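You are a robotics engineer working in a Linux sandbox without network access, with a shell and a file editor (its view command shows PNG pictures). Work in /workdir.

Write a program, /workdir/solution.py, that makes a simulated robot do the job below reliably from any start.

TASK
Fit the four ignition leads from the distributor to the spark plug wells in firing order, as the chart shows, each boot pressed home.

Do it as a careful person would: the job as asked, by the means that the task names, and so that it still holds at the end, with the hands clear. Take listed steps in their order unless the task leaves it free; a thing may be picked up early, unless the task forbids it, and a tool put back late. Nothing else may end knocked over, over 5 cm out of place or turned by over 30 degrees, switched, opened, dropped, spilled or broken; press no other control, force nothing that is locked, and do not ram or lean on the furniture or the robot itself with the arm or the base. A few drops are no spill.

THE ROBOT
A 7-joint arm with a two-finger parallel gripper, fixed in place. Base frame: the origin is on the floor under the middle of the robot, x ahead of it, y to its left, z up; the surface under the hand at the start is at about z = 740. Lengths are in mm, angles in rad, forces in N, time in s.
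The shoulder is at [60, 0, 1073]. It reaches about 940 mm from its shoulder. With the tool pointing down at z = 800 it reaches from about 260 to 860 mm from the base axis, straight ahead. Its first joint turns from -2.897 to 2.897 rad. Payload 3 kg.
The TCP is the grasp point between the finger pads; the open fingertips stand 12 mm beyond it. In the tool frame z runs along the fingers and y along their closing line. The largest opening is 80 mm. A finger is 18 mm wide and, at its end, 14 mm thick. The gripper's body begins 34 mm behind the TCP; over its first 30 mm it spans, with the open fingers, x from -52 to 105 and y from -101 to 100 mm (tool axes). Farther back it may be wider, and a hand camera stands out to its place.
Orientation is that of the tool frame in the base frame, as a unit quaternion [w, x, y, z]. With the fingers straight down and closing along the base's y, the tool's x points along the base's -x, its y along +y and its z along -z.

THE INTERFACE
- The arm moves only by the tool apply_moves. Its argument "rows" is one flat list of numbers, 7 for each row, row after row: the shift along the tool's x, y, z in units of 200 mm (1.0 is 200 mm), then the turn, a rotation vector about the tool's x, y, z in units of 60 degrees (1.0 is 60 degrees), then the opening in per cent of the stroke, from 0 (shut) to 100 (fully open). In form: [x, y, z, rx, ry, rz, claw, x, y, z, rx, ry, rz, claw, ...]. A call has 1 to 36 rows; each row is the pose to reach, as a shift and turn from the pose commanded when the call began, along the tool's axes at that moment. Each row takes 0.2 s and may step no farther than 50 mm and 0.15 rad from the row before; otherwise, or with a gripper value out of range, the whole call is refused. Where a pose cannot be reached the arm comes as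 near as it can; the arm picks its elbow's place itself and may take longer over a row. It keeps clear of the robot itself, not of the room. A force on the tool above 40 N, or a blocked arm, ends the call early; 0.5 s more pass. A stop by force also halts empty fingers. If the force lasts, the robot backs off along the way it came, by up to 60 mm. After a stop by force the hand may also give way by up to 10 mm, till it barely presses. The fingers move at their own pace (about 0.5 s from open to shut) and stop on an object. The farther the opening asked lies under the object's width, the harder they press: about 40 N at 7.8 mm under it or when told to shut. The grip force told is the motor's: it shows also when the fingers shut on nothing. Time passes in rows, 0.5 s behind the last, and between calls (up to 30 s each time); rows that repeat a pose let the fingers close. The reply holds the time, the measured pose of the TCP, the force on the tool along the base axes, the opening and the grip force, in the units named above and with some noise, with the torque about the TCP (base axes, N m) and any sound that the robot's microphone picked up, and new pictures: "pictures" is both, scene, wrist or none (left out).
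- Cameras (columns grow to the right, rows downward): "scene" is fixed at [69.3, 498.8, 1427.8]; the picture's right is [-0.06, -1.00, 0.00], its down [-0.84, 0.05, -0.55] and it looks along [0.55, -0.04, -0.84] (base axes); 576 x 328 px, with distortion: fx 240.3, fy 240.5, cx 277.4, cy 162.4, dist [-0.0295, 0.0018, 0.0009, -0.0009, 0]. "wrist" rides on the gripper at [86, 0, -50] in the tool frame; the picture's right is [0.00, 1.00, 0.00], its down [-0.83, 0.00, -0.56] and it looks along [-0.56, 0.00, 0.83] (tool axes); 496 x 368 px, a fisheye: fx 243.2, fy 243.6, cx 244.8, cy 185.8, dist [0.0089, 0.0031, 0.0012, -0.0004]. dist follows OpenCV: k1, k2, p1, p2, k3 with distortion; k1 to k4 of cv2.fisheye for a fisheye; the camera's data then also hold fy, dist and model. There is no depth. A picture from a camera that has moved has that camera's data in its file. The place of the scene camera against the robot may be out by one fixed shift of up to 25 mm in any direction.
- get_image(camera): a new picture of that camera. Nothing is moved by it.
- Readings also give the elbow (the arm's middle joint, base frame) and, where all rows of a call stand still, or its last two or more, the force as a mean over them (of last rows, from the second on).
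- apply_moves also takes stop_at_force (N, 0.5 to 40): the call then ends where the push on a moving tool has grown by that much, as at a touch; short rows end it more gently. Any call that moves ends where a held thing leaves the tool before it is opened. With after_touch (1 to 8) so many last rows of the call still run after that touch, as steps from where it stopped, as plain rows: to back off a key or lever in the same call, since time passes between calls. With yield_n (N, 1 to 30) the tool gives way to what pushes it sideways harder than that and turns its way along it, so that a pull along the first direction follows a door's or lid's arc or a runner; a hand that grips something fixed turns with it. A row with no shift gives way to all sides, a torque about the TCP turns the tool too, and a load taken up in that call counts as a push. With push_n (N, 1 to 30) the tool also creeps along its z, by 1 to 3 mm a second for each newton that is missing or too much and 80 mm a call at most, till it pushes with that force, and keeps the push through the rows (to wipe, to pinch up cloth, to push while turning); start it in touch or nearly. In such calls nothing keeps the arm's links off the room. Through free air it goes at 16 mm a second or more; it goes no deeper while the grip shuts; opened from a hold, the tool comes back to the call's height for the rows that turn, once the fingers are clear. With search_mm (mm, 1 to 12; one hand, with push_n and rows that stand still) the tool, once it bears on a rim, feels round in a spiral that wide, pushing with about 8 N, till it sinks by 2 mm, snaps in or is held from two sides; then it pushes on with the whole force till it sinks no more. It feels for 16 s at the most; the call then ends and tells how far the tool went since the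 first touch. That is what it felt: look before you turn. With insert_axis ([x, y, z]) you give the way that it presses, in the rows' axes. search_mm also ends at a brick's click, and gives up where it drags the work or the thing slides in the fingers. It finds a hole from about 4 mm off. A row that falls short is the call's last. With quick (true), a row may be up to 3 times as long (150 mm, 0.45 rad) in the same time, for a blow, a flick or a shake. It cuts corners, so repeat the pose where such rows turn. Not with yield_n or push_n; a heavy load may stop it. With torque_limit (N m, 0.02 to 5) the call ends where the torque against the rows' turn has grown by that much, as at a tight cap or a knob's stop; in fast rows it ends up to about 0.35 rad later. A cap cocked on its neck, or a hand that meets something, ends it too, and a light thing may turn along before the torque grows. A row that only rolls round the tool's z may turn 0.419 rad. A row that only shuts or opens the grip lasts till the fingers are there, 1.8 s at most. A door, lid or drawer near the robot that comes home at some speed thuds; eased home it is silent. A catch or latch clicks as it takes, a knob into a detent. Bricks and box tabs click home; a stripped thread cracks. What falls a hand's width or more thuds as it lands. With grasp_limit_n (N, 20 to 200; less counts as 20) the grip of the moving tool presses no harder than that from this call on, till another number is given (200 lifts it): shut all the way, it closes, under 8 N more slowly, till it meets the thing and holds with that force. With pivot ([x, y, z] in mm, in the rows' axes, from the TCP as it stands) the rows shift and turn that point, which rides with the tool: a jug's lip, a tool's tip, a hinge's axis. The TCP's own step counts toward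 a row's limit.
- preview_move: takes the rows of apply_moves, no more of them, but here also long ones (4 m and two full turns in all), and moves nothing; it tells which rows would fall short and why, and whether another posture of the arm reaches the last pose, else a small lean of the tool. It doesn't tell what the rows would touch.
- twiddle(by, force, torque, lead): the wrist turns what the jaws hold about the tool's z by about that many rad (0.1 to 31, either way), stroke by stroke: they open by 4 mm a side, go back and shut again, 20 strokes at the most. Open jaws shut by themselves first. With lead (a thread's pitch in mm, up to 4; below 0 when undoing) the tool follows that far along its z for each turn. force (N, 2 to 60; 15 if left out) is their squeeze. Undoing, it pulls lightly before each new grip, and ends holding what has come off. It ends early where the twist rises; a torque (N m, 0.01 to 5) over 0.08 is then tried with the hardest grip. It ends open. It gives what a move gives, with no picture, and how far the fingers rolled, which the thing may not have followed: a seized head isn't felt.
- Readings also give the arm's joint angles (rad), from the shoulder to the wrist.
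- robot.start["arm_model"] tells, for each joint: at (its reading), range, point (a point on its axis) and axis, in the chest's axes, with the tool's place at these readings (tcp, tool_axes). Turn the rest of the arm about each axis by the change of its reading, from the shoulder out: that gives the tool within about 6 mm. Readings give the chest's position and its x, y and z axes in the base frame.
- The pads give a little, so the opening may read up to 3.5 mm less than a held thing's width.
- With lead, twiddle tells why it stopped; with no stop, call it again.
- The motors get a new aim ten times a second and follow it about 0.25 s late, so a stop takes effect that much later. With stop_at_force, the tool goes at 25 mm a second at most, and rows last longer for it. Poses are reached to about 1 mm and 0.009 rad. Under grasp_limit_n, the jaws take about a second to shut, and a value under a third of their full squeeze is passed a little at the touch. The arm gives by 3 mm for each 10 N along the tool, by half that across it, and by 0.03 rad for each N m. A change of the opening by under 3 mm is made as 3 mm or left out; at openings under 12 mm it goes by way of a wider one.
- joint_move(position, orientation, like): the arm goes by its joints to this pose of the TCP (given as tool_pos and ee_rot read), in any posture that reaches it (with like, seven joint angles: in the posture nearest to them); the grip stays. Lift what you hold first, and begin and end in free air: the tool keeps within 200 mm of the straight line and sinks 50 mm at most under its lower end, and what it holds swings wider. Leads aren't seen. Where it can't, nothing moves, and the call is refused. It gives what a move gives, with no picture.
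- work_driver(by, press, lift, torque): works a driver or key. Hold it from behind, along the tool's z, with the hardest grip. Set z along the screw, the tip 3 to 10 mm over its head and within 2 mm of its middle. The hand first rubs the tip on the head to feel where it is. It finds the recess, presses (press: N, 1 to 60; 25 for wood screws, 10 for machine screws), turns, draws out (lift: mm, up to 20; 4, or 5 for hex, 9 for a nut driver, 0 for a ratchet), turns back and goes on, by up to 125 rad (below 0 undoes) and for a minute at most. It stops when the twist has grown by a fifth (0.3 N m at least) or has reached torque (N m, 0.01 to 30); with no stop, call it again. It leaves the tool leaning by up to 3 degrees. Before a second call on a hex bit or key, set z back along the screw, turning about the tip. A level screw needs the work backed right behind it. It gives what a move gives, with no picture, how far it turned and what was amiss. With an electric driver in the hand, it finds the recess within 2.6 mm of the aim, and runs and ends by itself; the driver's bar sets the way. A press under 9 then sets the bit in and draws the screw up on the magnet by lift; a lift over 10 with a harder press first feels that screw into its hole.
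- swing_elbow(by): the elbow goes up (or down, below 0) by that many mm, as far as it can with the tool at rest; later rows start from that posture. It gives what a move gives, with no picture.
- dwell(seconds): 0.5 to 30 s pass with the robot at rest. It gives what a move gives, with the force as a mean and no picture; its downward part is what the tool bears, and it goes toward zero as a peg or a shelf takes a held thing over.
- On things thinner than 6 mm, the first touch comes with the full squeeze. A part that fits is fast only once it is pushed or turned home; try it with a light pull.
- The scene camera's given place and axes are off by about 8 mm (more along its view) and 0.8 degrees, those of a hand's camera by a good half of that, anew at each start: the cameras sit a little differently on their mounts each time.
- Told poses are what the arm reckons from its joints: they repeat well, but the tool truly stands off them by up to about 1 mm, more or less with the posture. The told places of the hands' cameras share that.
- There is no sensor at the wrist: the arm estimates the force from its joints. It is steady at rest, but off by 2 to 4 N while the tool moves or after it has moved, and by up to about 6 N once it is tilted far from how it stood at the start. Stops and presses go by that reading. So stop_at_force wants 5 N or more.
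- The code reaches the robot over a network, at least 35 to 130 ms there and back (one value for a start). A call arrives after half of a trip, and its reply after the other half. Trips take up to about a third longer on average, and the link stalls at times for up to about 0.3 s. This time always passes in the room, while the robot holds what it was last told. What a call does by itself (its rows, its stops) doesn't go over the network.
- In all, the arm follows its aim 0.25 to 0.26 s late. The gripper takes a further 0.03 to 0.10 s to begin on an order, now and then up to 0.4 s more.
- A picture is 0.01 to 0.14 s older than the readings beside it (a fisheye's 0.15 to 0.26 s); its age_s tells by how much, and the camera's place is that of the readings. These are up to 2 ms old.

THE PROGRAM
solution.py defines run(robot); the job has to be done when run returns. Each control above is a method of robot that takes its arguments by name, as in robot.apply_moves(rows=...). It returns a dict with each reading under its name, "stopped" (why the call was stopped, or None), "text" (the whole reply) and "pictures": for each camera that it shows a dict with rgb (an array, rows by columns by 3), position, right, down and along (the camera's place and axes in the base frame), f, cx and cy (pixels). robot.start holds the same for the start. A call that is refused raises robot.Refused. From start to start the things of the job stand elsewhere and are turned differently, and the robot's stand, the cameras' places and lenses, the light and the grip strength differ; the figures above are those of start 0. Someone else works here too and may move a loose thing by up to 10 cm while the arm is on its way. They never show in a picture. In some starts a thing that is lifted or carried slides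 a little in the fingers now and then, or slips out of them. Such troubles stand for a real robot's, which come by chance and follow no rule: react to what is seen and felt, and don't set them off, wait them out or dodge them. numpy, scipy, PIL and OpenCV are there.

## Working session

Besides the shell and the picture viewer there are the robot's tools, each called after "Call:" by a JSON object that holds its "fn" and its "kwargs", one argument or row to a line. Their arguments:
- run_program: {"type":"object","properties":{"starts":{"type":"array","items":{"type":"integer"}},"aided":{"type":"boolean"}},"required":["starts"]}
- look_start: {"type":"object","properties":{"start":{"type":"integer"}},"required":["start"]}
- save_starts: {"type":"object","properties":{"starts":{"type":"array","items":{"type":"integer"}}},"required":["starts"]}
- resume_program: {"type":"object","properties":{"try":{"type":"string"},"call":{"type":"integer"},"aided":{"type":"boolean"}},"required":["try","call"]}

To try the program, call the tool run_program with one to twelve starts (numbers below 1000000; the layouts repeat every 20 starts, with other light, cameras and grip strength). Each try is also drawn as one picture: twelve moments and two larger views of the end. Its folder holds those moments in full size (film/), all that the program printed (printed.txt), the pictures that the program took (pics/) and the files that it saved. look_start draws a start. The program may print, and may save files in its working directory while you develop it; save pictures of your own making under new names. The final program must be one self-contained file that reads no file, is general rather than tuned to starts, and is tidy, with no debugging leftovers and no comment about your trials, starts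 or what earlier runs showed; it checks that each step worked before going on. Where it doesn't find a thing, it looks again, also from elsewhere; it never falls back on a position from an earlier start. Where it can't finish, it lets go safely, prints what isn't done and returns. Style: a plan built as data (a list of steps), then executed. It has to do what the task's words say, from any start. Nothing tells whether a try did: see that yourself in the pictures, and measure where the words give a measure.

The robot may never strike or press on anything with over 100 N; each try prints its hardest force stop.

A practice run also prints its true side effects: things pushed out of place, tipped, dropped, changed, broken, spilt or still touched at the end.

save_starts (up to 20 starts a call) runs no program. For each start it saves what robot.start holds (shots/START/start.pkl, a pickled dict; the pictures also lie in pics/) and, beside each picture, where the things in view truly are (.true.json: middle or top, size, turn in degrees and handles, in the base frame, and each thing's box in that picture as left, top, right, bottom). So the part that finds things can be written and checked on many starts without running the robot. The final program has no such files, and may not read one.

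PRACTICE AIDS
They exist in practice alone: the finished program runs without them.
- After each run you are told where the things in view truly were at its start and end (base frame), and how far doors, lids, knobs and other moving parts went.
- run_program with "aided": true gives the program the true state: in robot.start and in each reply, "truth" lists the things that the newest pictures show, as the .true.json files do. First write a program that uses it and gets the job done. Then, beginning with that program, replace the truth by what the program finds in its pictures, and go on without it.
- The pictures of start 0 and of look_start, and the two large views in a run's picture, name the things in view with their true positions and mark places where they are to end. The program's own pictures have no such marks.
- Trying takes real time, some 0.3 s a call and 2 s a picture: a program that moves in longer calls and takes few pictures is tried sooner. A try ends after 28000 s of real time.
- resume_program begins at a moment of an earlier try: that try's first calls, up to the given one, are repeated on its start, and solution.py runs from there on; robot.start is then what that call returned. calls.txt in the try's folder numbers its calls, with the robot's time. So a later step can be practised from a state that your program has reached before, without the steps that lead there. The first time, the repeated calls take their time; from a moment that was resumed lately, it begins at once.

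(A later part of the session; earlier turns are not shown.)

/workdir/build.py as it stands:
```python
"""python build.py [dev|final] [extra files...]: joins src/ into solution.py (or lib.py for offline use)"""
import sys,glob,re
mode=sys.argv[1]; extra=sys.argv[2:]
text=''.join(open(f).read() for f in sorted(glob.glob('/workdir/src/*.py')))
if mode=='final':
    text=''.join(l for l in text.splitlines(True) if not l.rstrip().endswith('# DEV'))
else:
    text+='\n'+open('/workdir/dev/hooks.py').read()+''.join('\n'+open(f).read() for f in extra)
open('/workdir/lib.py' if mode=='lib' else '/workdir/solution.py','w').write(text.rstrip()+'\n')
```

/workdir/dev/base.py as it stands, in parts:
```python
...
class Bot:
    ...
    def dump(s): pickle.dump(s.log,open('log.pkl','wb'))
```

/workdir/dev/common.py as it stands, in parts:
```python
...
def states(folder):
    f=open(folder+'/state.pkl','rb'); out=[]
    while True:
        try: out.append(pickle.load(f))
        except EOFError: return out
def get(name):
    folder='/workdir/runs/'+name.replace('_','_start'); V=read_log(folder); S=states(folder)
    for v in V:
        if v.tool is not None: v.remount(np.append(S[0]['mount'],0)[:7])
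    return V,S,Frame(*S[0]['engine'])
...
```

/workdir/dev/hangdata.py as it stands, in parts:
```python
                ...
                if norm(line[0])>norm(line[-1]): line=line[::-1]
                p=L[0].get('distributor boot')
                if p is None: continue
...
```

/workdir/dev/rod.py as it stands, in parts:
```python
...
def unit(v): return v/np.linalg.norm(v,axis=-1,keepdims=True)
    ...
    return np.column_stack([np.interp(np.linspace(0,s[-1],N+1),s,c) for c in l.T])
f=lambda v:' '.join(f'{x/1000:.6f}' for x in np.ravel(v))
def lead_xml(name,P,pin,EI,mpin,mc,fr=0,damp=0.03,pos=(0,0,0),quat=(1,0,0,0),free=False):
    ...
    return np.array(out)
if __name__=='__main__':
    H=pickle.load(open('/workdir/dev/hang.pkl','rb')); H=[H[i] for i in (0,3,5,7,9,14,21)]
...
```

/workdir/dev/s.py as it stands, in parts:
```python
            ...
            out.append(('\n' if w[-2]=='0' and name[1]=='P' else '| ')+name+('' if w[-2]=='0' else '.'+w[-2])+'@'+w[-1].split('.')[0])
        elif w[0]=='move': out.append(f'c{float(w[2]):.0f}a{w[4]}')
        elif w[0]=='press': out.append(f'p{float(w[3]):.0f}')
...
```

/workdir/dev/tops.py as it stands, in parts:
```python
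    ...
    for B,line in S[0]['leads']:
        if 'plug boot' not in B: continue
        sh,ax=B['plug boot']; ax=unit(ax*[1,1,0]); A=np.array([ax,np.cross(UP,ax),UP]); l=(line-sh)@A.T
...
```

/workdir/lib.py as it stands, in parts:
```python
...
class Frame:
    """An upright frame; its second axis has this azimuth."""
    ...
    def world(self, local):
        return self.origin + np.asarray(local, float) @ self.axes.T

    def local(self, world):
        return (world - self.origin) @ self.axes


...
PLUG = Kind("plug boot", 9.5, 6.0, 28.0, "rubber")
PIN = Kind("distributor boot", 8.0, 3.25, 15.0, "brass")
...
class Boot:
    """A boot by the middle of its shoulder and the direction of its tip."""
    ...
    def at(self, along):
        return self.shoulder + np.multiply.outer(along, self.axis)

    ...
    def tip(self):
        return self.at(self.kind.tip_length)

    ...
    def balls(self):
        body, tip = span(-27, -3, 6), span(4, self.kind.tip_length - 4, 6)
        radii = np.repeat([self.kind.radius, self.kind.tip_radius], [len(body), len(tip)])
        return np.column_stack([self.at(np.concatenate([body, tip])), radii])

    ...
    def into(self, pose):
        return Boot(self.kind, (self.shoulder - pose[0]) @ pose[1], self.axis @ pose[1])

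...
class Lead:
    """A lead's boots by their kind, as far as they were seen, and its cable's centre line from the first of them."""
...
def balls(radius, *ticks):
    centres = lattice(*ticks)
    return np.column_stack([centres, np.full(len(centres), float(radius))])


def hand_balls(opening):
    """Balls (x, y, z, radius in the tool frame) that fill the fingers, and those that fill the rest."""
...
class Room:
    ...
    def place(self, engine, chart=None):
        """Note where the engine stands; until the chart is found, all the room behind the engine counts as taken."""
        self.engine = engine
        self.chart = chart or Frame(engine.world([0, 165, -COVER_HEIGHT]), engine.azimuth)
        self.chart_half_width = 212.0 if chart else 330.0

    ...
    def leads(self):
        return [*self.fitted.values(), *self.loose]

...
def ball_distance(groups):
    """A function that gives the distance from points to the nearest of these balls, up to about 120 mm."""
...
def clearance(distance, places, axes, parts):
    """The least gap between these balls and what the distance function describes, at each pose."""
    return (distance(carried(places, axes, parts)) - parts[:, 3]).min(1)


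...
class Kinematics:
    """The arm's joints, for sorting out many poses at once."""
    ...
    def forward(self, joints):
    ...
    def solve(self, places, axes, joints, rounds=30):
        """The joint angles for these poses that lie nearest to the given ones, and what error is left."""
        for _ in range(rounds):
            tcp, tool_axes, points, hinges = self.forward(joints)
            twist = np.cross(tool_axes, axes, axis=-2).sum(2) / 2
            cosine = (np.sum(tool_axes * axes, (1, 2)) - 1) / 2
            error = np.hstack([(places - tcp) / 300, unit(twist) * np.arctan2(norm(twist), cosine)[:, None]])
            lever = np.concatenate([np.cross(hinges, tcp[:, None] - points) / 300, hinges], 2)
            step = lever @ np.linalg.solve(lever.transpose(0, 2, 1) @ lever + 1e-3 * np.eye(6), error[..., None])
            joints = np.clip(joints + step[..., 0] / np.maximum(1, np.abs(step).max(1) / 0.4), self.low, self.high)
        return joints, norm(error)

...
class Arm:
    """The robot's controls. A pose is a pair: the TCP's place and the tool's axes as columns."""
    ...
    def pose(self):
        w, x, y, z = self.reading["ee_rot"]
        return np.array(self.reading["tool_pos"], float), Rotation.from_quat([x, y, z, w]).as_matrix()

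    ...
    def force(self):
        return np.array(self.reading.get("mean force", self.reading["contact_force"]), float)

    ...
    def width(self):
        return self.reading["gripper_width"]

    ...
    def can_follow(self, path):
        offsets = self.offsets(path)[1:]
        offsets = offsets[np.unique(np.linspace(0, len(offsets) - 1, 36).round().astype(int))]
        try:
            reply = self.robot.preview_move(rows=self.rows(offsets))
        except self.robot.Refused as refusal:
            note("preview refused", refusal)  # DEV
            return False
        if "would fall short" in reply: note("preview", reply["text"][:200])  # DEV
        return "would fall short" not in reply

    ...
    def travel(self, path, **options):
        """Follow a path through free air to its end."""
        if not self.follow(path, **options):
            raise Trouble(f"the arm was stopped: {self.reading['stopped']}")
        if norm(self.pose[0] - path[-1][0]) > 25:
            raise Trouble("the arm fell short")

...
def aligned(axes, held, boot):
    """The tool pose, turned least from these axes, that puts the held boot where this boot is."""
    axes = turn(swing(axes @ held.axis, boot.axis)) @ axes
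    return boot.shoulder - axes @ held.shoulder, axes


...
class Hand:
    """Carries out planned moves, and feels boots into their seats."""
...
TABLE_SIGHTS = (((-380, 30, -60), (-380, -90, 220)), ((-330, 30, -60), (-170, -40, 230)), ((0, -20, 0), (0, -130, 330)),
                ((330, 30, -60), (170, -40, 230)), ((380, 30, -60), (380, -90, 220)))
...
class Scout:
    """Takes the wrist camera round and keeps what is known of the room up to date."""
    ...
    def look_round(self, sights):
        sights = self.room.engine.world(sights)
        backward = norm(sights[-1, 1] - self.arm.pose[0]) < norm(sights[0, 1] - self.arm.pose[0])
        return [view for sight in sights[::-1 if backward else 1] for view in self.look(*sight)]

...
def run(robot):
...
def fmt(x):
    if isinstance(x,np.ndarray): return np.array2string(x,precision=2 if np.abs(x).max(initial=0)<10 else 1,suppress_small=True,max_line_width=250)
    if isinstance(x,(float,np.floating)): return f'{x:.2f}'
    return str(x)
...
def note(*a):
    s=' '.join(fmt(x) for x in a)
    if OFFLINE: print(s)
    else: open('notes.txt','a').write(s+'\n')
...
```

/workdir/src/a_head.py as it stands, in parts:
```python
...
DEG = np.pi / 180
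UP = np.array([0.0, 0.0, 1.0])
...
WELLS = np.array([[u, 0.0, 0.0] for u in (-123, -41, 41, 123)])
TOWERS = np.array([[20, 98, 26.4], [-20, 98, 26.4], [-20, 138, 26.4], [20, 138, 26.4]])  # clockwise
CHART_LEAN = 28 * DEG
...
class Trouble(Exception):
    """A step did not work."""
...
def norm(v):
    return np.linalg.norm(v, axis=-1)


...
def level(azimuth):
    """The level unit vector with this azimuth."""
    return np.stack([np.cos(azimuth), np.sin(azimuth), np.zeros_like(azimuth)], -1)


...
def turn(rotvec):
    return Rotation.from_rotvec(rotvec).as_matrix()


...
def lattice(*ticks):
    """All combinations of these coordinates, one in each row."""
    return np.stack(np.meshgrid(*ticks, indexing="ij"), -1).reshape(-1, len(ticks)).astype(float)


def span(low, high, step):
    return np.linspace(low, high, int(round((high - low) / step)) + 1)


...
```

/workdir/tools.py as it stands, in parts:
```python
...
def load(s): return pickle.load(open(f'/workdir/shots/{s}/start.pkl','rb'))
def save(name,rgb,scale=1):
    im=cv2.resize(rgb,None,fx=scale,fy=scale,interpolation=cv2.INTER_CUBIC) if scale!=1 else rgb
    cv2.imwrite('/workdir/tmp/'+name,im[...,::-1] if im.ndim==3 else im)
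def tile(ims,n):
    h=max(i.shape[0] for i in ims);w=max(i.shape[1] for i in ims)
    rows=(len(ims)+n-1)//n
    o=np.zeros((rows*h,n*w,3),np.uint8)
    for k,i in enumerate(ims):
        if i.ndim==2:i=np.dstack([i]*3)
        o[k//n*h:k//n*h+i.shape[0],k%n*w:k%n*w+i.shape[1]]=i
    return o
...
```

```bash
cd /workdir && cat > dev/sim.py <<'E'
"""An offline stand-in for the robot: my own cable model, my kinematics, perfect sight."""
import os; os.environ['OMP_NUM_THREADS']=os.environ['OPENBLAS_NUM_THREADS']='1'
from common import *
import mujoco
from scipy.spatial import ConvexHull
N=18; EI=0.0015; MPIN=0.012; MC=0.016; DT=0.004
f=lambda v:' '.join(f'{x/1000:.6f}' for x in np.ravel(v))
def q_of(M): return np.roll(Rotation.from_matrix(M).as_quat(),1)
fq=lambda M:' '.join(map(str,q_of(M)))
DIRS=unit(lattice((-1,0,1),(-1,0,1),(-1,0,1))); DIRS=DIRS[norm(DIRS)>0.5]
def hull(b): p=(b[:,None,:3]+b[:,None,3:]*DIRS).reshape(-1,3); return p[ConvexHull(p).vertices]
FING=np.array([[x*a,y,z] for x in(-1,1) for a,y,z in((9,0,12),(9,14,12),(9,0,-6),(10.5,8,-40),(10.5,27,-40),(10.5,27,-24))],float)
MESH=dict(body=hull(np.concatenate([balls(12,(-10,10),(-90,90),[-46]),balls(27,[0],(-76,76),(-62,-76))])),cam=hull(balls(12,(88,108),(-10,10),(-58,-76))),
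  brk=hull(np.concatenate([balls(8,[88],(-8,8),[-76]),balls(8,[30],(-8,8),[-98])])),bump=hull(balls(10,(-30,-42),(-10,10),(-58,-82))),
  wrist=hull(balls(45,[0],[0],(-135,-180))),knob=hull(balls(65,[0],[0],(-215,-260))),fL=FING,fR=FING*[1,-1,1])
def rest_shape(B,line):
    sh,ax=B['plug boot']; A=np.array([ax,unit(np.cross(UP,ax)),np.cross(ax,unit(np.cross(UP,ax)))]); l=(line-sh)@A.T
    if norm(l[0])>norm(l[-1]): l=l[::-1]
    pin=(B['distributor boot'][0]-sh)@A.T,B['distributor boot'][1]@A.T
    l=np.vstack([[-34,0,0],l[2:-2],pin[0]-34*pin[1]]); l[1:-1]=ndimage.gaussian_filter1d(l,0.7,axis=0,mode='nearest')[1:-1]
    s=np.append(0,np.cumsum(norm(np.diff(l,axis=0))))
    return np.column_stack([np.interp(np.linspace(0,s[-1],N+1),s,c) for c in l.T]),pin,sh,A.T
def lead_xml(i,P,pin,pos,A):
    k=EI/(0.344/N); o=f'<body name="P{i}" pos="{f(pos)}" quat="{fq(A)}"><freejoint name="j{i}"/>'
    o+=f'<geom class="l" type="cylinder" fromto="{f([0,0,0,-27,0,0])}" size="0.0095" mass="0.014"/><geom class="l" type="capsule" fromto="{f([22,0,0,-28,0,0])}" size="0.0059" mass="0.003" name="P{i}t"/>'
    J=f'<joint type="ball" stiffness="{k}" damping="{k*0.06}" armature="2e-6"/>'; prev=np.zeros(3)
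    for j in range(N):
        o+=f'<body name="c{i}_{j}" pos="{f(P[j]-prev)}">{J}<geom class="l" type="capsule" fromto="0 0 0 {f(P[j+1]-P[j])}" size="0.0035" mass="{MC/N}"/>'; prev=P[j]
    a=pin[1]
    o+=f'<body name="D{i}" pos="{f(P[N]-prev)}">{J}<geom class="l" type="cylinder" fromto="{f([7*a,34*a])}" size="0.008" mass="{MPIN*0.8}"/><geom class="l" name="D{i}t" type="capsule" fromto="{f([4*a,45.8*a])}" size="0.00325" mass="{MPIN*0.2}"/></body>'
    return o+'</body>'*(N+1)
@cache
def known():
    K={}
    for d in sorted(glob.glob('/workdir/runs/0[1-9]?_start*'))[::-1]:
        s=int(d.split('start')[-1])%20
        if s in K or int(d.split('/')[-1][:3])<13: continue
        try: S=[x for x in states(d) if x['tag']=='loose'][0]
        except Exception: continue
        if len(S['leads'])==4 and all(len(b)==2 for b,_ in S['leads']): K[s]=S
    return K
class Sim:
    class Refused(Exception): pass
    def __init__(s,n,mu=0.7):
        s.n=n; s.mu=mu; s.rng=r=np.random.default_rng(n); s.start=dict(tools.load(n%20)); s.K=Kinematics(s.start); K=known()
        S=K.get(n%20) or K[sorted(K)[r.integers(len(K))]]; E0=Frame(*S['engine'])
        if n%20 in K: s.E=E0; s.C=Frame(*S['chart'])
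        else:
            o,az=pickle.load(open('/workdir/dev/layouts.pkl','rb'))[n%20]; s.E=Frame(np.append(o[:2],810),az)
            s.C=Frame(s.E.world([r.uniform(-90,90),r.uniform(196,280),-70]),az+r.uniform(-.2,.2))
        if n>=20: d=np.append(r.normal(size=2)*8,0); s.E=Frame(s.E.origin+d,s.E.azimuth+r.normal()*.02); s.C=Frame(s.C.origin+d,s.C.azimuth)
        W=lambda p:s.E.world(E0.local(p)); s.rest=[]; s.leads=[]
        for B,line in S['leads']:
            B={k:(W(a),W(a+b)-W(a)) for k,(a,b) in B.items()}; P,pin,sh,A=R=rest_shape(B,W(line)); s.rest.append(R)
            s.leads.append(({PLUG:Boot(PLUG,*B['plug boot']),PIN:Boot(PIN,*B['distributor boot'])},sh+P@A.T))
        s.q=s.K.home.copy(); s.t=0; s.opening=80; s.active=[]; s.saved={}; s.welds={}; s.notip=set(); s.m=None; s.text=''; s.frames=[]; s.peak=0; s.log=[]; s.idle=0; s.F=np.zeros(6); s.last=-9
        s.cmd=s.fk(); s.build()
    def fk(s): p,a,_,_=s.K.forward(s.q[None]); return p[0],a[0]
    def statics(s):
        box=lambda lo,hi:lattice(*zip(lo,hi)); cyl=lambda c,r,z0,z1:np.array([[c[0]+r*np.cos(a),c[1]+r*np.sin(a),z] for a in np.arange(16)*np.pi/8 for z in(z0,z1)])
        o=[(box((-186,-73,-70),(186,172,-58)),(60,90,160)),(box((-163,-53,-60),(163,50,-22)),(150,150,150)),(box((-158,-45,-30),(158,45,0)),(190,60,50)),
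           (box((-52,98,-60),(0,138,-12)),(190,170,60)),(cyl((0,118),41,-60,10),(70,55,50))]+[(cyl(t,10,5,26.4),(90,75,70)) for t in TOWERS]
        t=np.tan(CHART_LEAN)
        return [(s.E.world(p),c) for p,c in o]+[(s.C.world([[u,v,z] for u in(-205,205) for v,z in((0,0),(265*t,265),(265*t+8,265),(8,0))]),(235,230,215))]
    def build(s):
        if s.m is not None:
            for i in s.built: a=s.m.jnt_qposadr[s.m.joint(f'j{i}').id]; s.saved[i]=s.d.qpos[a:a+7+4*(N+1)].copy()
            hq=s.d.qpos[:9].copy()
        else: hq=None
        p,a=s.fk(); st=s.statics()
        x=f'<mujoco><option timestep="{DT}" integrator="implicitfast" cone="elliptic" impratio="3" iterations="30" tolerance="1e-6" viscosity="0.003"/><default><geom friction="{s.mu}" solref="0.008 1" solimp="0.97 0.999 0.001" contype="0" conaffinity="1"/><equality solref="0.008 1" solimp="0.999 0.9999 0.001"/><default class="l"><geom contype="1"/></default></default><asset>'
        x+=''.join(f'<mesh name="{k}" vertex="{f(v)}"/>' for k,v in [*MESH.items(),*((f's{i}',v[0]) for i,v in enumerate(st))])+'</asset><worldbody>'
        x+=f'<geom type="plane" size="3 3 1" pos="0 0 {(s.E.origin[2]-70)/1000}"/>'+''.join(f'<geom type="mesh" mesh="s{i}"/>' for i in range(len(st)))
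        x+=f'<body name="aim" mocap="true" pos="{f(p)}" quat="{fq(a)}"/><body name="hand" gravcomp="1" pos="{f(p)}" quat="{fq(a)}"><freejoint/><inertial pos="0 0 0" mass="2" diaginertia=".05 .05 .05"/>'
        x+=''.join(f'<geom type="mesh" mesh="{k}" name="{k}"/>' for k in list(MESH)[:6])
        for k,sg in(('fL',1),('fR',-1)): x+=f'<body name="{k}" gravcomp="1"><joint name="{k}" type="slide" axis="0 {sg} 0" damping="60" armature="0.5"/><geom type="mesh" mesh="{k}" name="{k}" mass="0.05"/></body>'
        x+='</body>'+''.join(lead_xml(i,*s.rest[i]) for i in s.active)+'</worldbody><equality><weld body1="aim" body2="hand" solref="0.02 1" solimp="0.9 0.9 0.001"/><joint joint1="fL" joint2="fR"/>'
        if s.active: x+=f'<weld name="grip" body1="hand" body2="P{s.active[0]}" active="false" torquescale="0.05"/>'
        x+=''.join(f'<weld name="{k}{i}" body1="world" body2="{k}{i}" active="false" torquescale="0.05"/>' for i in s.active for k in 'PD')
        x+='</equality><actuator><position joint="fL" kp="5000" forcerange="-12 12"/></actuator></mujoco>'
        s.m=m=mujoco.MjModel.from_xml_string(x); s.d=d=mujoco.MjData(m); s.built=list(s.active)
        if hq is not None: d.qpos[:9]=hq
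        else: d.qpos[7:9]=.04
        for i in s.active:
            if i in s.saved: a=m.jnt_qposadr[m.joint(f'j{i}').id]; d.qpos[a:a+len(s.saved[i])]=s.saved[i]
        s.sync(); mujoco.mj_forward(m,d)
    def sync(s):
        m,d=s.m,s.d; d.eq_active[2:]=0
        for k,(b,rel) in s.welds.items(): e=m.equality(k).id; m.eq_obj2id[e]=m.body(b).id; m.eq_data[e,:3]=0; m.eq_data[e,3:10]=rel; d.eq_active[e]=1
        for i in s.active:
            for k in 'PD':
                b=f'{k}{i}'; g=m.geom(b+'t').id; m.geom_contype[g]=m.geom_contype[g-1]=int(b not in s.notip and b!=s.gripped)
        for k in('fL','fR'): m.geom_contype[m.geom(k).id]=0
    @property
    def gripped(s): return s.welds['grip'][0] if 'grip' in s.welds else None
    def body(s,b): b=s.d.body(b); return b.xpos*1000,b.xmat.reshape(3,3).copy()
    def weld(s,key,b,to='world'):
        (p,A),(q,B)=s.body(to),s.body(b); s.welds[key]=b,np.append((q-p)@A/1000,q_of(A.T@B)); s.sync()
    def boot(s,b):
        p,A=s.body(b)
        if b[0]=='P': return Boot(PLUG,p,A[:,0])
        a=A@s.rest[int(b[1])][1][1]; return Boot(PIN,p+34*a,a)
    def update(s):
        for i in s.active: b=s.m.body(f'c{i}_0').id; s.leads[i]=({PLUG:s.boot(f'P{i}'),PIN:s.boot(f'D{i}')},s.d.xpos[b:b+N+1]*1000)
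    def touching(s):
        m=s.m; return {(m.geom(h).name,m.body(m.geom_bodyid[o]).name) for c in s.d.contact.geom for h,o in(c,c[::-1]) if 2<=m.geom_bodyid[h]<=4}
    def go(s,pose,dur,limit=40,base=0):
        """simulate; the share done before a force stop, or None"""
        d=s.d; p0,q0=d.mocap_pos[0].copy(),d.mocap_quat[0].copy(); p1,q1=pose[0]/1000,q_of(pose[1]); q1*=np.sign(q0@q1) or 1; n=max(int(dur/DT/3),1)
        s.update(); H=np.concatenate(hand_balls(80))
        near=s.active and clearance(ball_distance([np.column_stack([s.leads[i][1],np.full(N+1,4)]) for i in s.active]+[b.balls() for i in s.active for b in s.leads[i][0].values()]),pose[0][None],pose[1][None],H)[0]<35
        s.idle=0 if near else s.idle+dur
        if s.idle>1 or not s.active:
            d.mocap_pos[0]=d.qpos[:3]=p1; d.mocap_quat[0]=d.qpos[3:7]=q1; d.qvel[:8]=0; d.qpos[7:9]=d.ctrl[0]; s.t+=dur; s.F[:]=0; mujoco.mj_kinematics(s.m,d); return
        for k in range(1,n+1):
            d.mocap_pos[0]=p0+(p1-p0)*k/n; d.mocap_quat[0]=unit(q0+(q1-q0)*k/n); mujoco.mj_step(s.m,d,3); s.t+=3*DT
            if d.time<2.5*DT: raise RuntimeError('unstable')
            F=np.zeros(6); w=np.zeros(6); hb=s.m.geom_bodyid[d.contact.geom]; hb=(hb>=2)&(hb<=4)
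            for c in np.flatnonzero(hb.any(1)):
                mujoco.mj_contactForce(s.m,d,c,w); g=w[:3]@d.contact.frame[c].reshape(3,3)*(1 if hb[c,1] else -1); F[:3]+=g; F[3:]+=np.cross(d.contact.pos[c]-d.qpos[:3],g)
            if s.gripped and s.gripped not in s.welds: F[:3]+=d.efc_force[7:10]
            s.F+=.25*(F-s.F)
            if norm(s.F[:3])>s.peak: s.peak=norm(s.F[:3]); s.peak_at=s.t,s.touching() if s.peak>4 else ()
            if norm(s.F[:3]-base)>limit or norm(s.F[:3])>40: s.snap(); return k/n
        if s.t>s.last+.35: s.snap()
    def snap(s): s.update(); s.last=s.t; s.frames.append((s.t,s.body('hand'),s.d.qpos[7]*1000,[s.leads[i] for i in s.active],norm(s.F[:3]),lib.TAG[0]))
    def reply(s,stopped=None):
        p,a=s.fk(); text,s.text=s.text,''
        return {'t':round(s.t,1),'tool_pos':p,'ee_rot':q_of(a),'contact_force':s.F[:3].copy(),'moment':s.F[3:].copy(),'gripper_width':round(s.d.qpos[7]*2000-1.5*bool(s.gripped),1),'joint angles':s.q.copy(),'stopped':stopped,'text':text}
    def goals(s,rows):
        p,a=s.cmd
        return [((p+a@r[:3]*200,a@turn(r[3:6]*np.pi/3)),r[6]*.8) for r in np.reshape(rows,(-1,7))]
    def ik(s,pose,q,n=8): q,e=s.K.solve(pose[0][None],pose[1][None],q[None],n); return q[0],e[0]
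    def preview_move(s,rows):
        q=s.q
        for pose,_ in s.goals(rows):
            q,e=s.ik(pose,q,12)
            if e>.02: return {'would fall short':1,'text':''}
        return {}
    def jaws(s,opening):
        if abs(opening-s.opening)<.1: return
        s.opening=opening; p,a=s.fk()
        if opening==0:
            i=min(range(4),key=lambda i:min(norm(s.leads[i][1]-p)))
            if i not in s.active: s.active.append(i); s.build()
        elif s.gripped: del s.welds['grip']; s.sync()
        s.d.ctrl[0]=opening/2000
        seated=[b for b in s.welds if b!='grip' and norm(s.boot(b).at(-19)-p)<14]
        if opening==0 and seated: s.d.ctrl[0]=.009
        s.go((p,a),.5)
        if opening==0:
            T=s.touching(); both=seated or sorted({b for h,b in T if h=='fL'}&{b for h,b in T if h=='fR'})
            if both: s.weld('grip',both[0],'hand'); s.d.ctrl[0]=s.d.qpos[7]
    def stop(s,q0,share):
        peak=norm(s.F[:3]); s.q=q0+(s.q-q0)*share
        if peak>30:
            for _ in range(12):
                if norm(s.F[:3])<15: break
                p,a=s.fk(); s.q=s.ik((p+2*unit(s.F[:3]),a),s.q)[0]; d=s.d; p,a=s.fk(); d.mocap_pos[0]=p/1000; s.F*=.7; s.go((p,a),.1,99)
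        s.cmd=s.fk(); return s.reply(f'the force passed its limit at {peak:.0f} N' if peak>39 else 'touch')
    def apply_moves(s,rows,stop_at_force=None,**kw):
        base=s.F[:3].copy()
        for pose,opening in s.goals(rows):
            s.jaws(opening); q0=s.q; p0=s.fk()[0]; s.q,_=s.ik(pose,s.q); s.cmd=pose; goal=s.fk(); g=s.gripped
            if g in s.welds and goal[0][2]>p0[2]+1: del s.welds[g]; s.sync(); s.text+='heard pop'
            if g and g not in s.welds and g[0]!='c' and g in s.notip and s.boot(g).tip[2]>s.E.origin[2]+40: s.notip.discard(g)
            share=s.go(goal,max(.2,norm(goal[0]-p0)/40) if norm(goal[0]-p0)>5 or not stop_at_force else .1,stop_at_force or 40,base if stop_at_force else 0)
            if share: return s.stop(q0,share)
        s.go(s.fk(),.2); return s.reply()
    def joint_move(s,position,orientation,like):
        q,e=s.ik((np.array(position),Rotation.from_quat(np.roll(orientation,-1)).as_matrix()),np.array(like),20)
        if e>.02: raise s.Refused('no posture')
        n=int(np.abs(q-s.q).max()/.04)+2; start=s.q
        for k in range(1,n+1):
            q0=s.q; s.q=start+(q-start)*(1-np.cos(np.pi*k/n))/2; share=s.go(s.fk(),.04+.4/n)
            if share: return s.stop(q0,share)
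        s.cmd=s.fk(); s.go(s.cmd,.2); return s.reply()
    def is_seated(s,i,kind): return ('P' if kind is PLUG else 'D')+str(i) in s.welds

def patch(L):
    def nothing(*a,**k): pass
    def find(self): s=self.arm.robot; self.room.place(s.E,s.C); self.room.off_table=s.E.world(np.array([p for p in lattice(span(-720,720,20),span(-400,400,20),[-70]) if abs(p[0])>560 or p[1]<-230]))
    def wiring(self):
        s=self.arm.robot; self.room.sockets=s.E.world(np.vstack([WELLS,TOWERS]))
        for n,c in enumerate((1,3,4,2)): self.room.seats[n,PLUG]=Boot(PLUG,s.E.world(WELLS[c-1]),-UP); self.room.seats[n,PIN]=Boot(PIN,s.E.world(TOWERS[n]),-UP)
    def fine(s,l): t=np.linspace(0,N,44); return np.column_stack([np.interp(t,np.arange(N+1),c) for c in l.T])+ndimage.gaussian_filter1d(s.rng.normal(size=(44,3))*4,2,axis=0)
    def noisy(s,b): return Boot(b.kind,b.shoulder+s.rng.normal(size=3)*.5,unit(b.axis+s.rng.normal(size=3)*.02))
    def survey(self):
        s=self.arm.robot; self.look_round(L.TABLE_SIGHTS[::2]); s.update(); on=[i for i in range(4) if s.is_seated(i,PLUG) or s.is_seated(i,PIN)]
        if sorted(s.active)!=on: s.active=on; s.build()
        self.room.loose=[Lead(dict(s.leads[i][0]),fine(s,s.leads[i][1])) for i in range(4) if i not in on]; return []
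    def watch(self):
        s=self.arm.robot; room=self.room; self.look_round(L.ENGINE_SIGHTS); s.update()
        for n,lead in list(room.fitted.items()):
            I=[i for i in s.active for k in(PLUG,PIN) if s.is_seated(i,k) and norm(s.leads[i][0][k].shoulder-room.seats[n,k].shoulder)<8]
            if not I: del room.fitted[n]; continue
            i=I[0]; lead.boots={k:room.seats[n,k] if s.is_seated(i,k) else noisy(s,s.leads[i][0][k]) for k in(PLUG,PIN)}; lead.line=fine(s,s.leads[i][1])
            if not s.is_seated(i,PIN): b=lead.boots[PIN]; L.note('  free',s.E.local(b.tip).round(),(b.axis@s.E.axes).round(2))
    def mouth(self,seat):
        s=self.arm.robot; arm=self.arm; g=s.gripped
        if g[0]!='PD'[seat.kind is PIN]: raise Trouble('wrong thing held')
        true=s.boot(g).into(arm.pose); off=norm(true.tip-self.held.tip)
        if off>15: raise Trouble(f'held badly {off:.0f}')
        self.held=true; s.notip.add(g); s.sync(); arm.travel([aligned(arm.pose[1],true,seat)],step=8)
    def press(self,seat,hold):
        s=self.arm.robot; s.weld(s.gripped,s.gripped); self.arm.heard['snap']+=1; L.note('  press 0 0 0'); return True
    class FakeSight:
        def __init__(s,*a): pass
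        def boot_match(s,*a): return [1]
    L.Sight=FakeSight; L.Arm.photo=L.Scout.measure_engine=L.Scout.study=L.note_truth=L.note_hang=L.note_state=nothing
    L.Scout.find_engine,L.Scout.read_wiring,L.Scout.survey_table,L.Scout.watch_leads,L.Hand.find_mouth,L.Hand.press_home=find,wiring,survey,watch,mouth,press
    def note_move(arm,path):
        s=arm.robot; r=arm.reading
        L.note('   mv',r['t'],s.E.local(arm.pose[0]).round(),'peak',round(s.peak),*(sorted(s.peak_at[1]) if s.peak>4 else ()),'w',arm.width,r['stopped'] or ''); s.peak=0
    L.note_move=note_move

def play(n,tag='a',attempts=3):
    s=Sim(n); out=[]; lib.note=lambda *a:out.append(' '.join(fmt(x) for x in a)); lib.print=lambda *a:lib.note('PRINT',*a); lib.ATTEMPTS=attempts; t=time.time()
    try: lib.run(s)
    except Exception:
        import traceback; out.append('PRINT '+traceback.format_exc()[-600:].replace('\n','|'))
    os.makedirs('/workdir/sims',exist_ok=True); open(f'/workdir/sims/{tag}{n}.txt','w').write('\n'.join(out)+'\n')
    pickle.dump((s.E.origin,s.E.azimuth,s.statics(),[(a,b,c,[({k.name:(x.shoulder,x.axis) for k,x in B.items()},l) for B,l in L],F,T) for a,b,c,L,F,T in s.frames]),open(f'/workdir/sims/{tag}{n}.pkl','wb'))
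    return brief(n,out)+f' ({time.time()-t:.0f}s)'
def brief(n,lines):
    o=[]
    for l in lines:
        w=l.replace('[',' ').replace(']',' ').split()
        if not w: continue
        if w[0]=='STEP' and w[1]=='seat': o.append('|'+str(['first','second','third','fourth'].index(w[3])+1)+w[5][0].upper())
        elif w[0]=='move': o.append(f'c{float(w[2]):.0f}a{w[4]}')
        elif w[0]=='TROUBLE': o.append('!'+' '.join(w[1:]).replace('the ','')[:26])
        elif w[0]=='NB': o.append(''.join(w[1:]))
        elif w[0]=='mv' and int(w[6])>5: o.append(f'F{w[6]}@{float(w[1]):.0f}')
    return f"{n} {'OK' if 'All four' in lines[-1] else 'FAIL'} "+' '.join(o)+(lines[-1] if 'Error' in lines[-1] else '')
patch(lib)
if __name__=='__main__':
    from multiprocessing import Pool
    known(); ns=[n for a in sys.argv[2:] for n in(range(*map(int,a.split(':'))) if ':' in a else [int(a)])]
    with Pool(2) as p:
        for r in p.imap_unordered(partial(play,tag=sys.argv[1]),ns): print(r,flush=True)
E
cat > dev/sv.py <<'E'
"""sv.py name t0 t1 [n] : frames of an offline run, from above and from the side"""
from sim import *
def render(E,st,fr,az,el,size=300,sc=0.62):
    t,(p,A),g,leads,F,T=fr; look=-(np.cos(el*DEG)*level(E.azimuth+(az-90)*DEG)+np.sin(el*DEG)*UP); right=level(E.azimuth+az*DEG); M=np.array([right,np.cross(look,right),look]); c=E.world([0,60,70])
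    P=lambda x:(x-c)@M.T*[sc,sc,1]+[size/2,size/2,0]
    im=np.full((size,size,3),(120,150,120),np.uint8); Z=np.full((size,size),1e9); yy,xx=np.mgrid[:size,:size]; hid=np.zeros((size,size),bool)
    def solid(v,col,hand=False):
        v=P(v); h=ConvexHull(v)
        for tri,e in zip(h.simplices,h.equations):
            if e[2]>-1e-3: continue
            m=cv2.fillConvexPoly(np.zeros((size,size),np.uint8),v[tri,:2].round().astype(np.int32),1)>0; z=np.clip(-(e[0]*xx[m]+e[1]*yy[m]+e[3])/e[2],v[tri,2].min(),v[tri,2].max())
            k=z<Z[m]; m[m]=k; Z[m]=z[k]; im[m]=np.array(col)*(.6+.4*abs(unit(e[:3])@unit([.3,.5,.8]))); hid[m]=hand
    for v,col in st[:len(st)-(np.sin(az*DEG)>.3 and el<70)]: solid(v,col)
    for k,v in MESH.items():
        if k!='knob': solid(p+(v+[0,g*(k=='fL')-g*(k=='fR'),0])@A.T,(90,90,90) if k=='cam' else (255,220,160) if k[0]=='f' else (255,255,255),True)
    for (B,l),col in zip(leads,((0,60,255),(255,0,200),(0,220,220),(255,140,0))):
        tt=np.linspace(0,N,150); pts=[(x,3.5,col) for x in np.column_stack([np.interp(tt,np.arange(N+1),x) for x in l.T])]
        for k,(sh,ax) in B.items(): kind=PLUG if k[0]=='p' else PIN; pts+=[(b[:3],b[3],(20,20,20) if kind is PLUG else (110,90,0)) for b in Boot(kind,sh,ax).balls()]
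        for x,r,cl in pts:
            x=P(x); m=(xx-x[0])**2+(yy-x[1])**2<(r*sc)**2; vis=m&(x[2]-r<Z); im[vis]=cl; Z[vis]=x[2]-r; hid[vis]=False; im[m&hid&((xx+yy)%3==0)]=cl
    cv2.putText(im,f'{t:.1f} F{F:.0f}',(3,14),0,.5,(0,0,0)); return im
if __name__=='__main__':
    o,az,st,FR=pickle.load(open(f'/workdir/sims/{sys.argv[1]}.pkl','rb')); E=Frame(o,az)
    fr=[min(FR,key=lambda x:abs(x[0]-t)) for t in np.linspace(float(sys.argv[2]),float(sys.argv[3]),5)]
    views=[(-90,90)]+[(int(a),25) for a in sys.argv[4:] or [-90]]
    tools.save('v.png',tools.tile([render(E,st,x,*v) for v in views for x in fr],5))
E
python build.py lib && cd dev && time python sim.py a 8 0
```

```text
0 FAIL |1P c42a90 c9a90 c4a45 c0a45 |1D c41a-60 |2P c4a45 c5a45 F40@176 !arm was stopped: force pas F12@183 c14a45 |2P c4a45 c5a45 F48@240 !arm was stopped: force pas c16a45 |2P c4a45 c5a45 F42@303 !arm was stopped: force pas c19a45 (50s)
8 FAIL |1P c4a45 c0a45 |1D c53a-60 |2P c5a40 c11a40 |2D c5a50 |3P c4a45 c3a45 |3D c8a50 F15@260 !fingers did not close on d |3D c49a40 F20@289 |4P c15a-70 c27a-70 F6@356 |4D c103a-60 F10@380 F46@382 !arm was stopped: force pas F45@383 F9@384 F7@386 |4D c15a50 !fingers did not close on d |4D c119a-75 F6@432 F41@435 !arm was stopped: force pas F41@436 F7@437 (109s)
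real	1m49.242s
user	2m37.719s
sys	0m0.578s
```

```bash
cd /workdir/dev && grep -n "mv 17[0-9]\|mv 16[5-9]" ../sims/a0.txt | cut -c1-200; grep -A14 "STEP seat the first lead's dist" ../sims/a8.txt | grep -v " mv" | cut -c1-200;  grep "free" ../sims/a8.txt; grep "mv 3[6-8]" ../sims/a8.txt | cut -c1-200; python sv.py a8 366 382
```

```text
100:   mv 170.60 [ 49. -32. 198.] peak 0 w 17.20 
101:   mv 175.10 [45. -6. 61.] peak 0 w 17.20 
102:   mv 175.80 [46. -6. 42.] peak 40 ('bump', 'c1_14') ('fL', 'D1') w 16.40 the force passed its limit at 40 N
STEP seat the first lead's distributor boot 0 46.50
  free [-174.   -7.  -58.] [ 0.23 -0.03 -0.97]
   options 48 38.63 333 0.00
  move cost 52.73 alpha -60 [-12.8   0.   15.8] [-189, -5, -26] h83 t[0, 74] -> [27, 97, 45] h-98 t[0, 60] q [ 1.68  1.15 -0.1   1.21 -0.58  1.9  -0.5 ]
  free [-174.   -7.  -58.] [ 0.23 -0.03 -0.97]
  free [93.  4.  0.] [ 0.32 -0.1  -0.94]
  free [75. 25. -0.] [-0.35 -0.01 -0.94]
  free [87. 28. -1.] [-0.23  0.07 -0.97]
  free [22. 10. -0.] [ 0.17  0.19 -0.97]
  free [ 65.  24. 122.] [ 0.87  0.33 -0.38]
  free [56. 22. -0.] [ 0.42  0.06 -0.91]
   mv 37.80 [-134.  -12.  177.] peak 0 w 17.30 
   mv 361.30 [ 65. -66. 254.] peak 0 w 27.00 
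   mv 363.20 [129. -33. 232.] peak 0 w 27.00 
   mv 364.50 [129. -33. 232.] peak 0 w 80.00 
   mv 366.30 [-13. -45. 280.] peak 0 w 80.00 
   mv 368.50 [-120.  -42.  232.] peak 0 w 80.00 
   mv 370.00 [-63.  64. 274.] peak 0 w 80.00 
   mv 371.40 [ -5. 119. 294.] peak 0 w 80.00 
   mv 372.70 [ -5. 119. 294.] peak 0 w 36.00 
   mv 374.40 [ 73.  -1. 305.] peak 0 w 36.00 
   mv 375.40 [73. -1. 57.] peak 1 w 36.00 
   mv 376.70 [73. -1. 57.] peak 0 w 24.90 
   mv 378.30 [18.  3. 33.] peak 5 ('body', 'c3_2') ('bump', 'c3_0') ('cam', 'c0_12') ('cam', 'c2_6') ('cam', 'c2_7') ('cam', 'c3_8') w 24.90 
   mv 379.60 [18.  3. 33.] peak 10 ('body', 'c3_2') ('bump', 'c3_0') ('cam', 'c2_7') ('cam', 'c3_8') ('fL', 'D0') ('fL', 'c3_3') ('fL', 'c3_4') ('fR', 'D0') w 7.90 
   mv 382.50 [ 19.   5. 143.] peak 46 ('fL', 'c3_10') ('fL', 'c3_8') ('fL', 'c3_9') w 8.80 the force passed its limit at 46 N
   mv 382.90 [ 20.   7. 146.] peak 45 ('fL', 'c3_10') ('fL', 'c3_8') ('fL', 'c3_9') w 9.10 the force passed its limit at 45 N
   mv 384.10 [ 20.   7. 146.] peak 9 ('fL', 'D0') ('fL', 'c3_8') ('fR', 'D0') w 24.10 
   mv 386.40 [ 88.   1. 177.] peak 7 ('fL', 'c3_10') ('fL', 'c3_8') ('fL', 'c3_9') w 24.00 
   mv 388.70 [125. -60. 218.] peak 0 w 24.00 
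```

View /workdir/tmp/v.png

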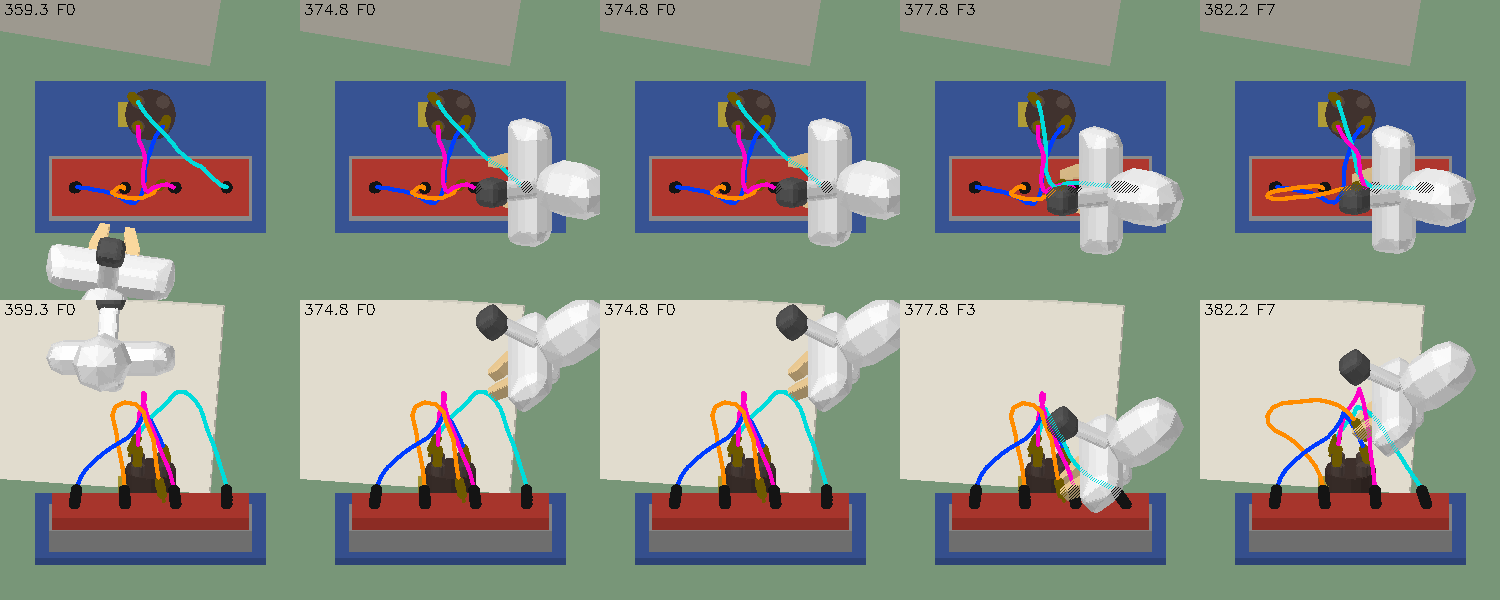

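```bash
cd /workdir/dev && sed -n 8,40p ../sims/a8.txt | cut -c1-150; grep -A22 -m1 "ready" ../runs/018_start9/notes.txt | sed 's/ q \[.*\]//' | cut -c1-100; python sv.py a8 35 42
```

```text
  choices [(18, 0), (4, 0), (4, 0), (4, 0)]
   mv 5.40 [408. -19. 156.] peak 0 w 36.00 
  move cost 3.65 alpha 45 [ 8.3  0.  18.6] [-371, -80, -53] h0 t[0, 45] -> [-371, -80, 305] h0 t[0, 0] q [1.41 0.85 0.05 1.49 0.41 1.48 0.47]
   mv 6.70 [ 17. 122. 216.] peak 0 w 36.00 
   mv 8.00 [-371.  -57.  305.] peak 0 w 36.00 
   mv 9.10 [-371.  -57.    2.] peak 0 w 36.00 
   ready 1
   mv 10.40 [-371.  -57.    2.] peak 0 w 32.00 
   mv 12.20 [-371.  -80.  -53.] peak 0 w 32.00 
   mv 13.50 [-371.  -80.  -53.] peak 0 w 17.30 
   mv 22.90 [-371.  -80.  305.] peak 0 w 17.30 
  move cost 0.00 alpha 45 [ 8.3  0.  18.6] [-353, -73, 305] h-155 t[0, -6] -> [-123, 7, 19] h180 t[0, -45] q [ 1.62  0.03  0.    1.92 -0.    1.19 -2.7
   mv 25.30 [-371.  -79.  305.] peak 0 w 17.30 
   mv 27.80 [-371.  -80.  305.] peak 0 w 17.30 
  landing [-188.   -8.  -58.]
   mv 37.80 [-134.  -12.  177.] peak 0 w 17.30 
   mv 41.60 [-123.    7.   61.] peak 0 w 17.30 
   mv 43.00 [-121.    8.   19.] peak 0 w 17.30 
  press 0 0 0
   mv 44.20 [-121.    8.   19.] peak 0 w 27.00 
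   mv 46.50 [-117.   77.   47.] peak 0 w 27.00 
STEP seat the first lead's distributor boot 0 46.50
   mv 50.30 [ -5. 119. 294.] peak 0 w 27.00 
   mv 51.60 [ -5. 119. 294.] peak 0 w 80.00 
   mv 53.00 [-63.  64. 274.] peak 0 w 80.00 
   mv 54.40 [-120.  -42.  232.] peak 0 w 80.00 
   mv 56.60 [-13. -45. 280.] peak 0 w 80.00 
   mv 58.50 [129. -33. 232.] peak 0 w 80.00 
  free [-174.   -7.  -58.] [ 0.23 -0.03 -0.97]
   options 48 38.63 333 0.00
   mv 59.80 [129. -33. 232.] peak 0 w 36.00 
  move cost 52.73 alpha -60 [-12.8   0.   15.8] [-189, -5, -26] h83 t[0, 74] -> [27, 97, 45] h-98 t[0, 60] q [ 1.68  1.15 -0.1   1.21 -0.58  1.9  -0.5
   mv 61.20 [-53.  22. 234.] peak 0 w 36.00 
   ready 0.83
   mv 68.70 [ 141.4 -523.1  812.5] err [-0.1  0.   0. ] F [-0.5 -1.   1.2] w 32.50  
   mv 72.60 [ 118.9 -518.5  756.7] err [-0.12 -0.35  0.1 ] F [0.5 0.6 1. ] w 32.50  
   pic 19 wrist seat the first lead's plug boot
   mv 74.20 [ 118.8 -518.9  756.8] err [0.3 0.  0.3] F [0.4 0.5 1.6] w 11.40  
   mv 81.30 [ 118.9 -518.5 1114.9] err [-0.42  1.05 -0.3 ] F [ 1.5 -0.6 -0.5] w 11.20  
  move cost 0.00 alpha 45 [ 8.1  0.  19.1] [371, -51, 305] h121 t[0, -6] -> [-123, 8, 19] h180 t[0, 
   mv 84.40 [ 118.5 -517.5 1114.6] err [ 0.5 -0.1 -0.2] F [ 1.2 -0.4  0. ] w 11.20  
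  landing [-188.   -8.  -58.]
SWING begun 0.0:158,53,43 0.0:161,50,43 0.0:164,48,42 0.0:165,47,41 0.0:166,46,41 0.0:168,44,41
   mv 94.10 [ 505.5 -160.8 1114.6] err [ -83.3 -124.4    0.6] F [-0.7  1.1  2.1] w 11.20  
   mv 97.30 [ 505.5 -160.8 1114.6] err [-0.11  1.14 -0.8 ] F [-0.1  0.3  1.3] w 11.20  
SWING high 0.0:31,40,53 0.0:33,43,55 0.0:33,45,56 0.0:35,47,57 0.0:36,47,58 0.0:36,48,59 0.0:36,48,5
SWING later 0.0:36,48,59 0.0:36,48,59 0.0:36,48,59 0.0:36,48,59 0.0:36,48,59 0.0:36,48,59
   mv 110.80 [ 526.8 -197.4  871.2] err [-1.27  0.53 -0.27] F [ 0.1  1.3 -0.1] w 16.90  
   pic 20 wrist seat the first lead's plug boot
  truth held est-true [-1.97  1.61 -0.32] tilt 0.24 9 yaw 52.00
   mv 114.20 [ 526.7 -197.5  848.2] err [-0.14 -0.55  8.53] F [-0.9  1.3  2.4] w 17.40 stopped in ro
  try [-0.1   0.51 -0.44]
   mv 116.90 [ 526.1 -196.8  848.4] err [ 0.3  -0.19  8.17] F [-2.8  0.8  1.1] w 17.40 stopped in ro
  try [ 0.77 -0.07 -0.54]
   mv 122.00 [ 521.  -205.2  848.2] err [-0.25  0.21  9.11] F [-0.9 -0.5  1.9] w 17.40 stopped in ro
  try [-2.52  9.74 -0.07]
```

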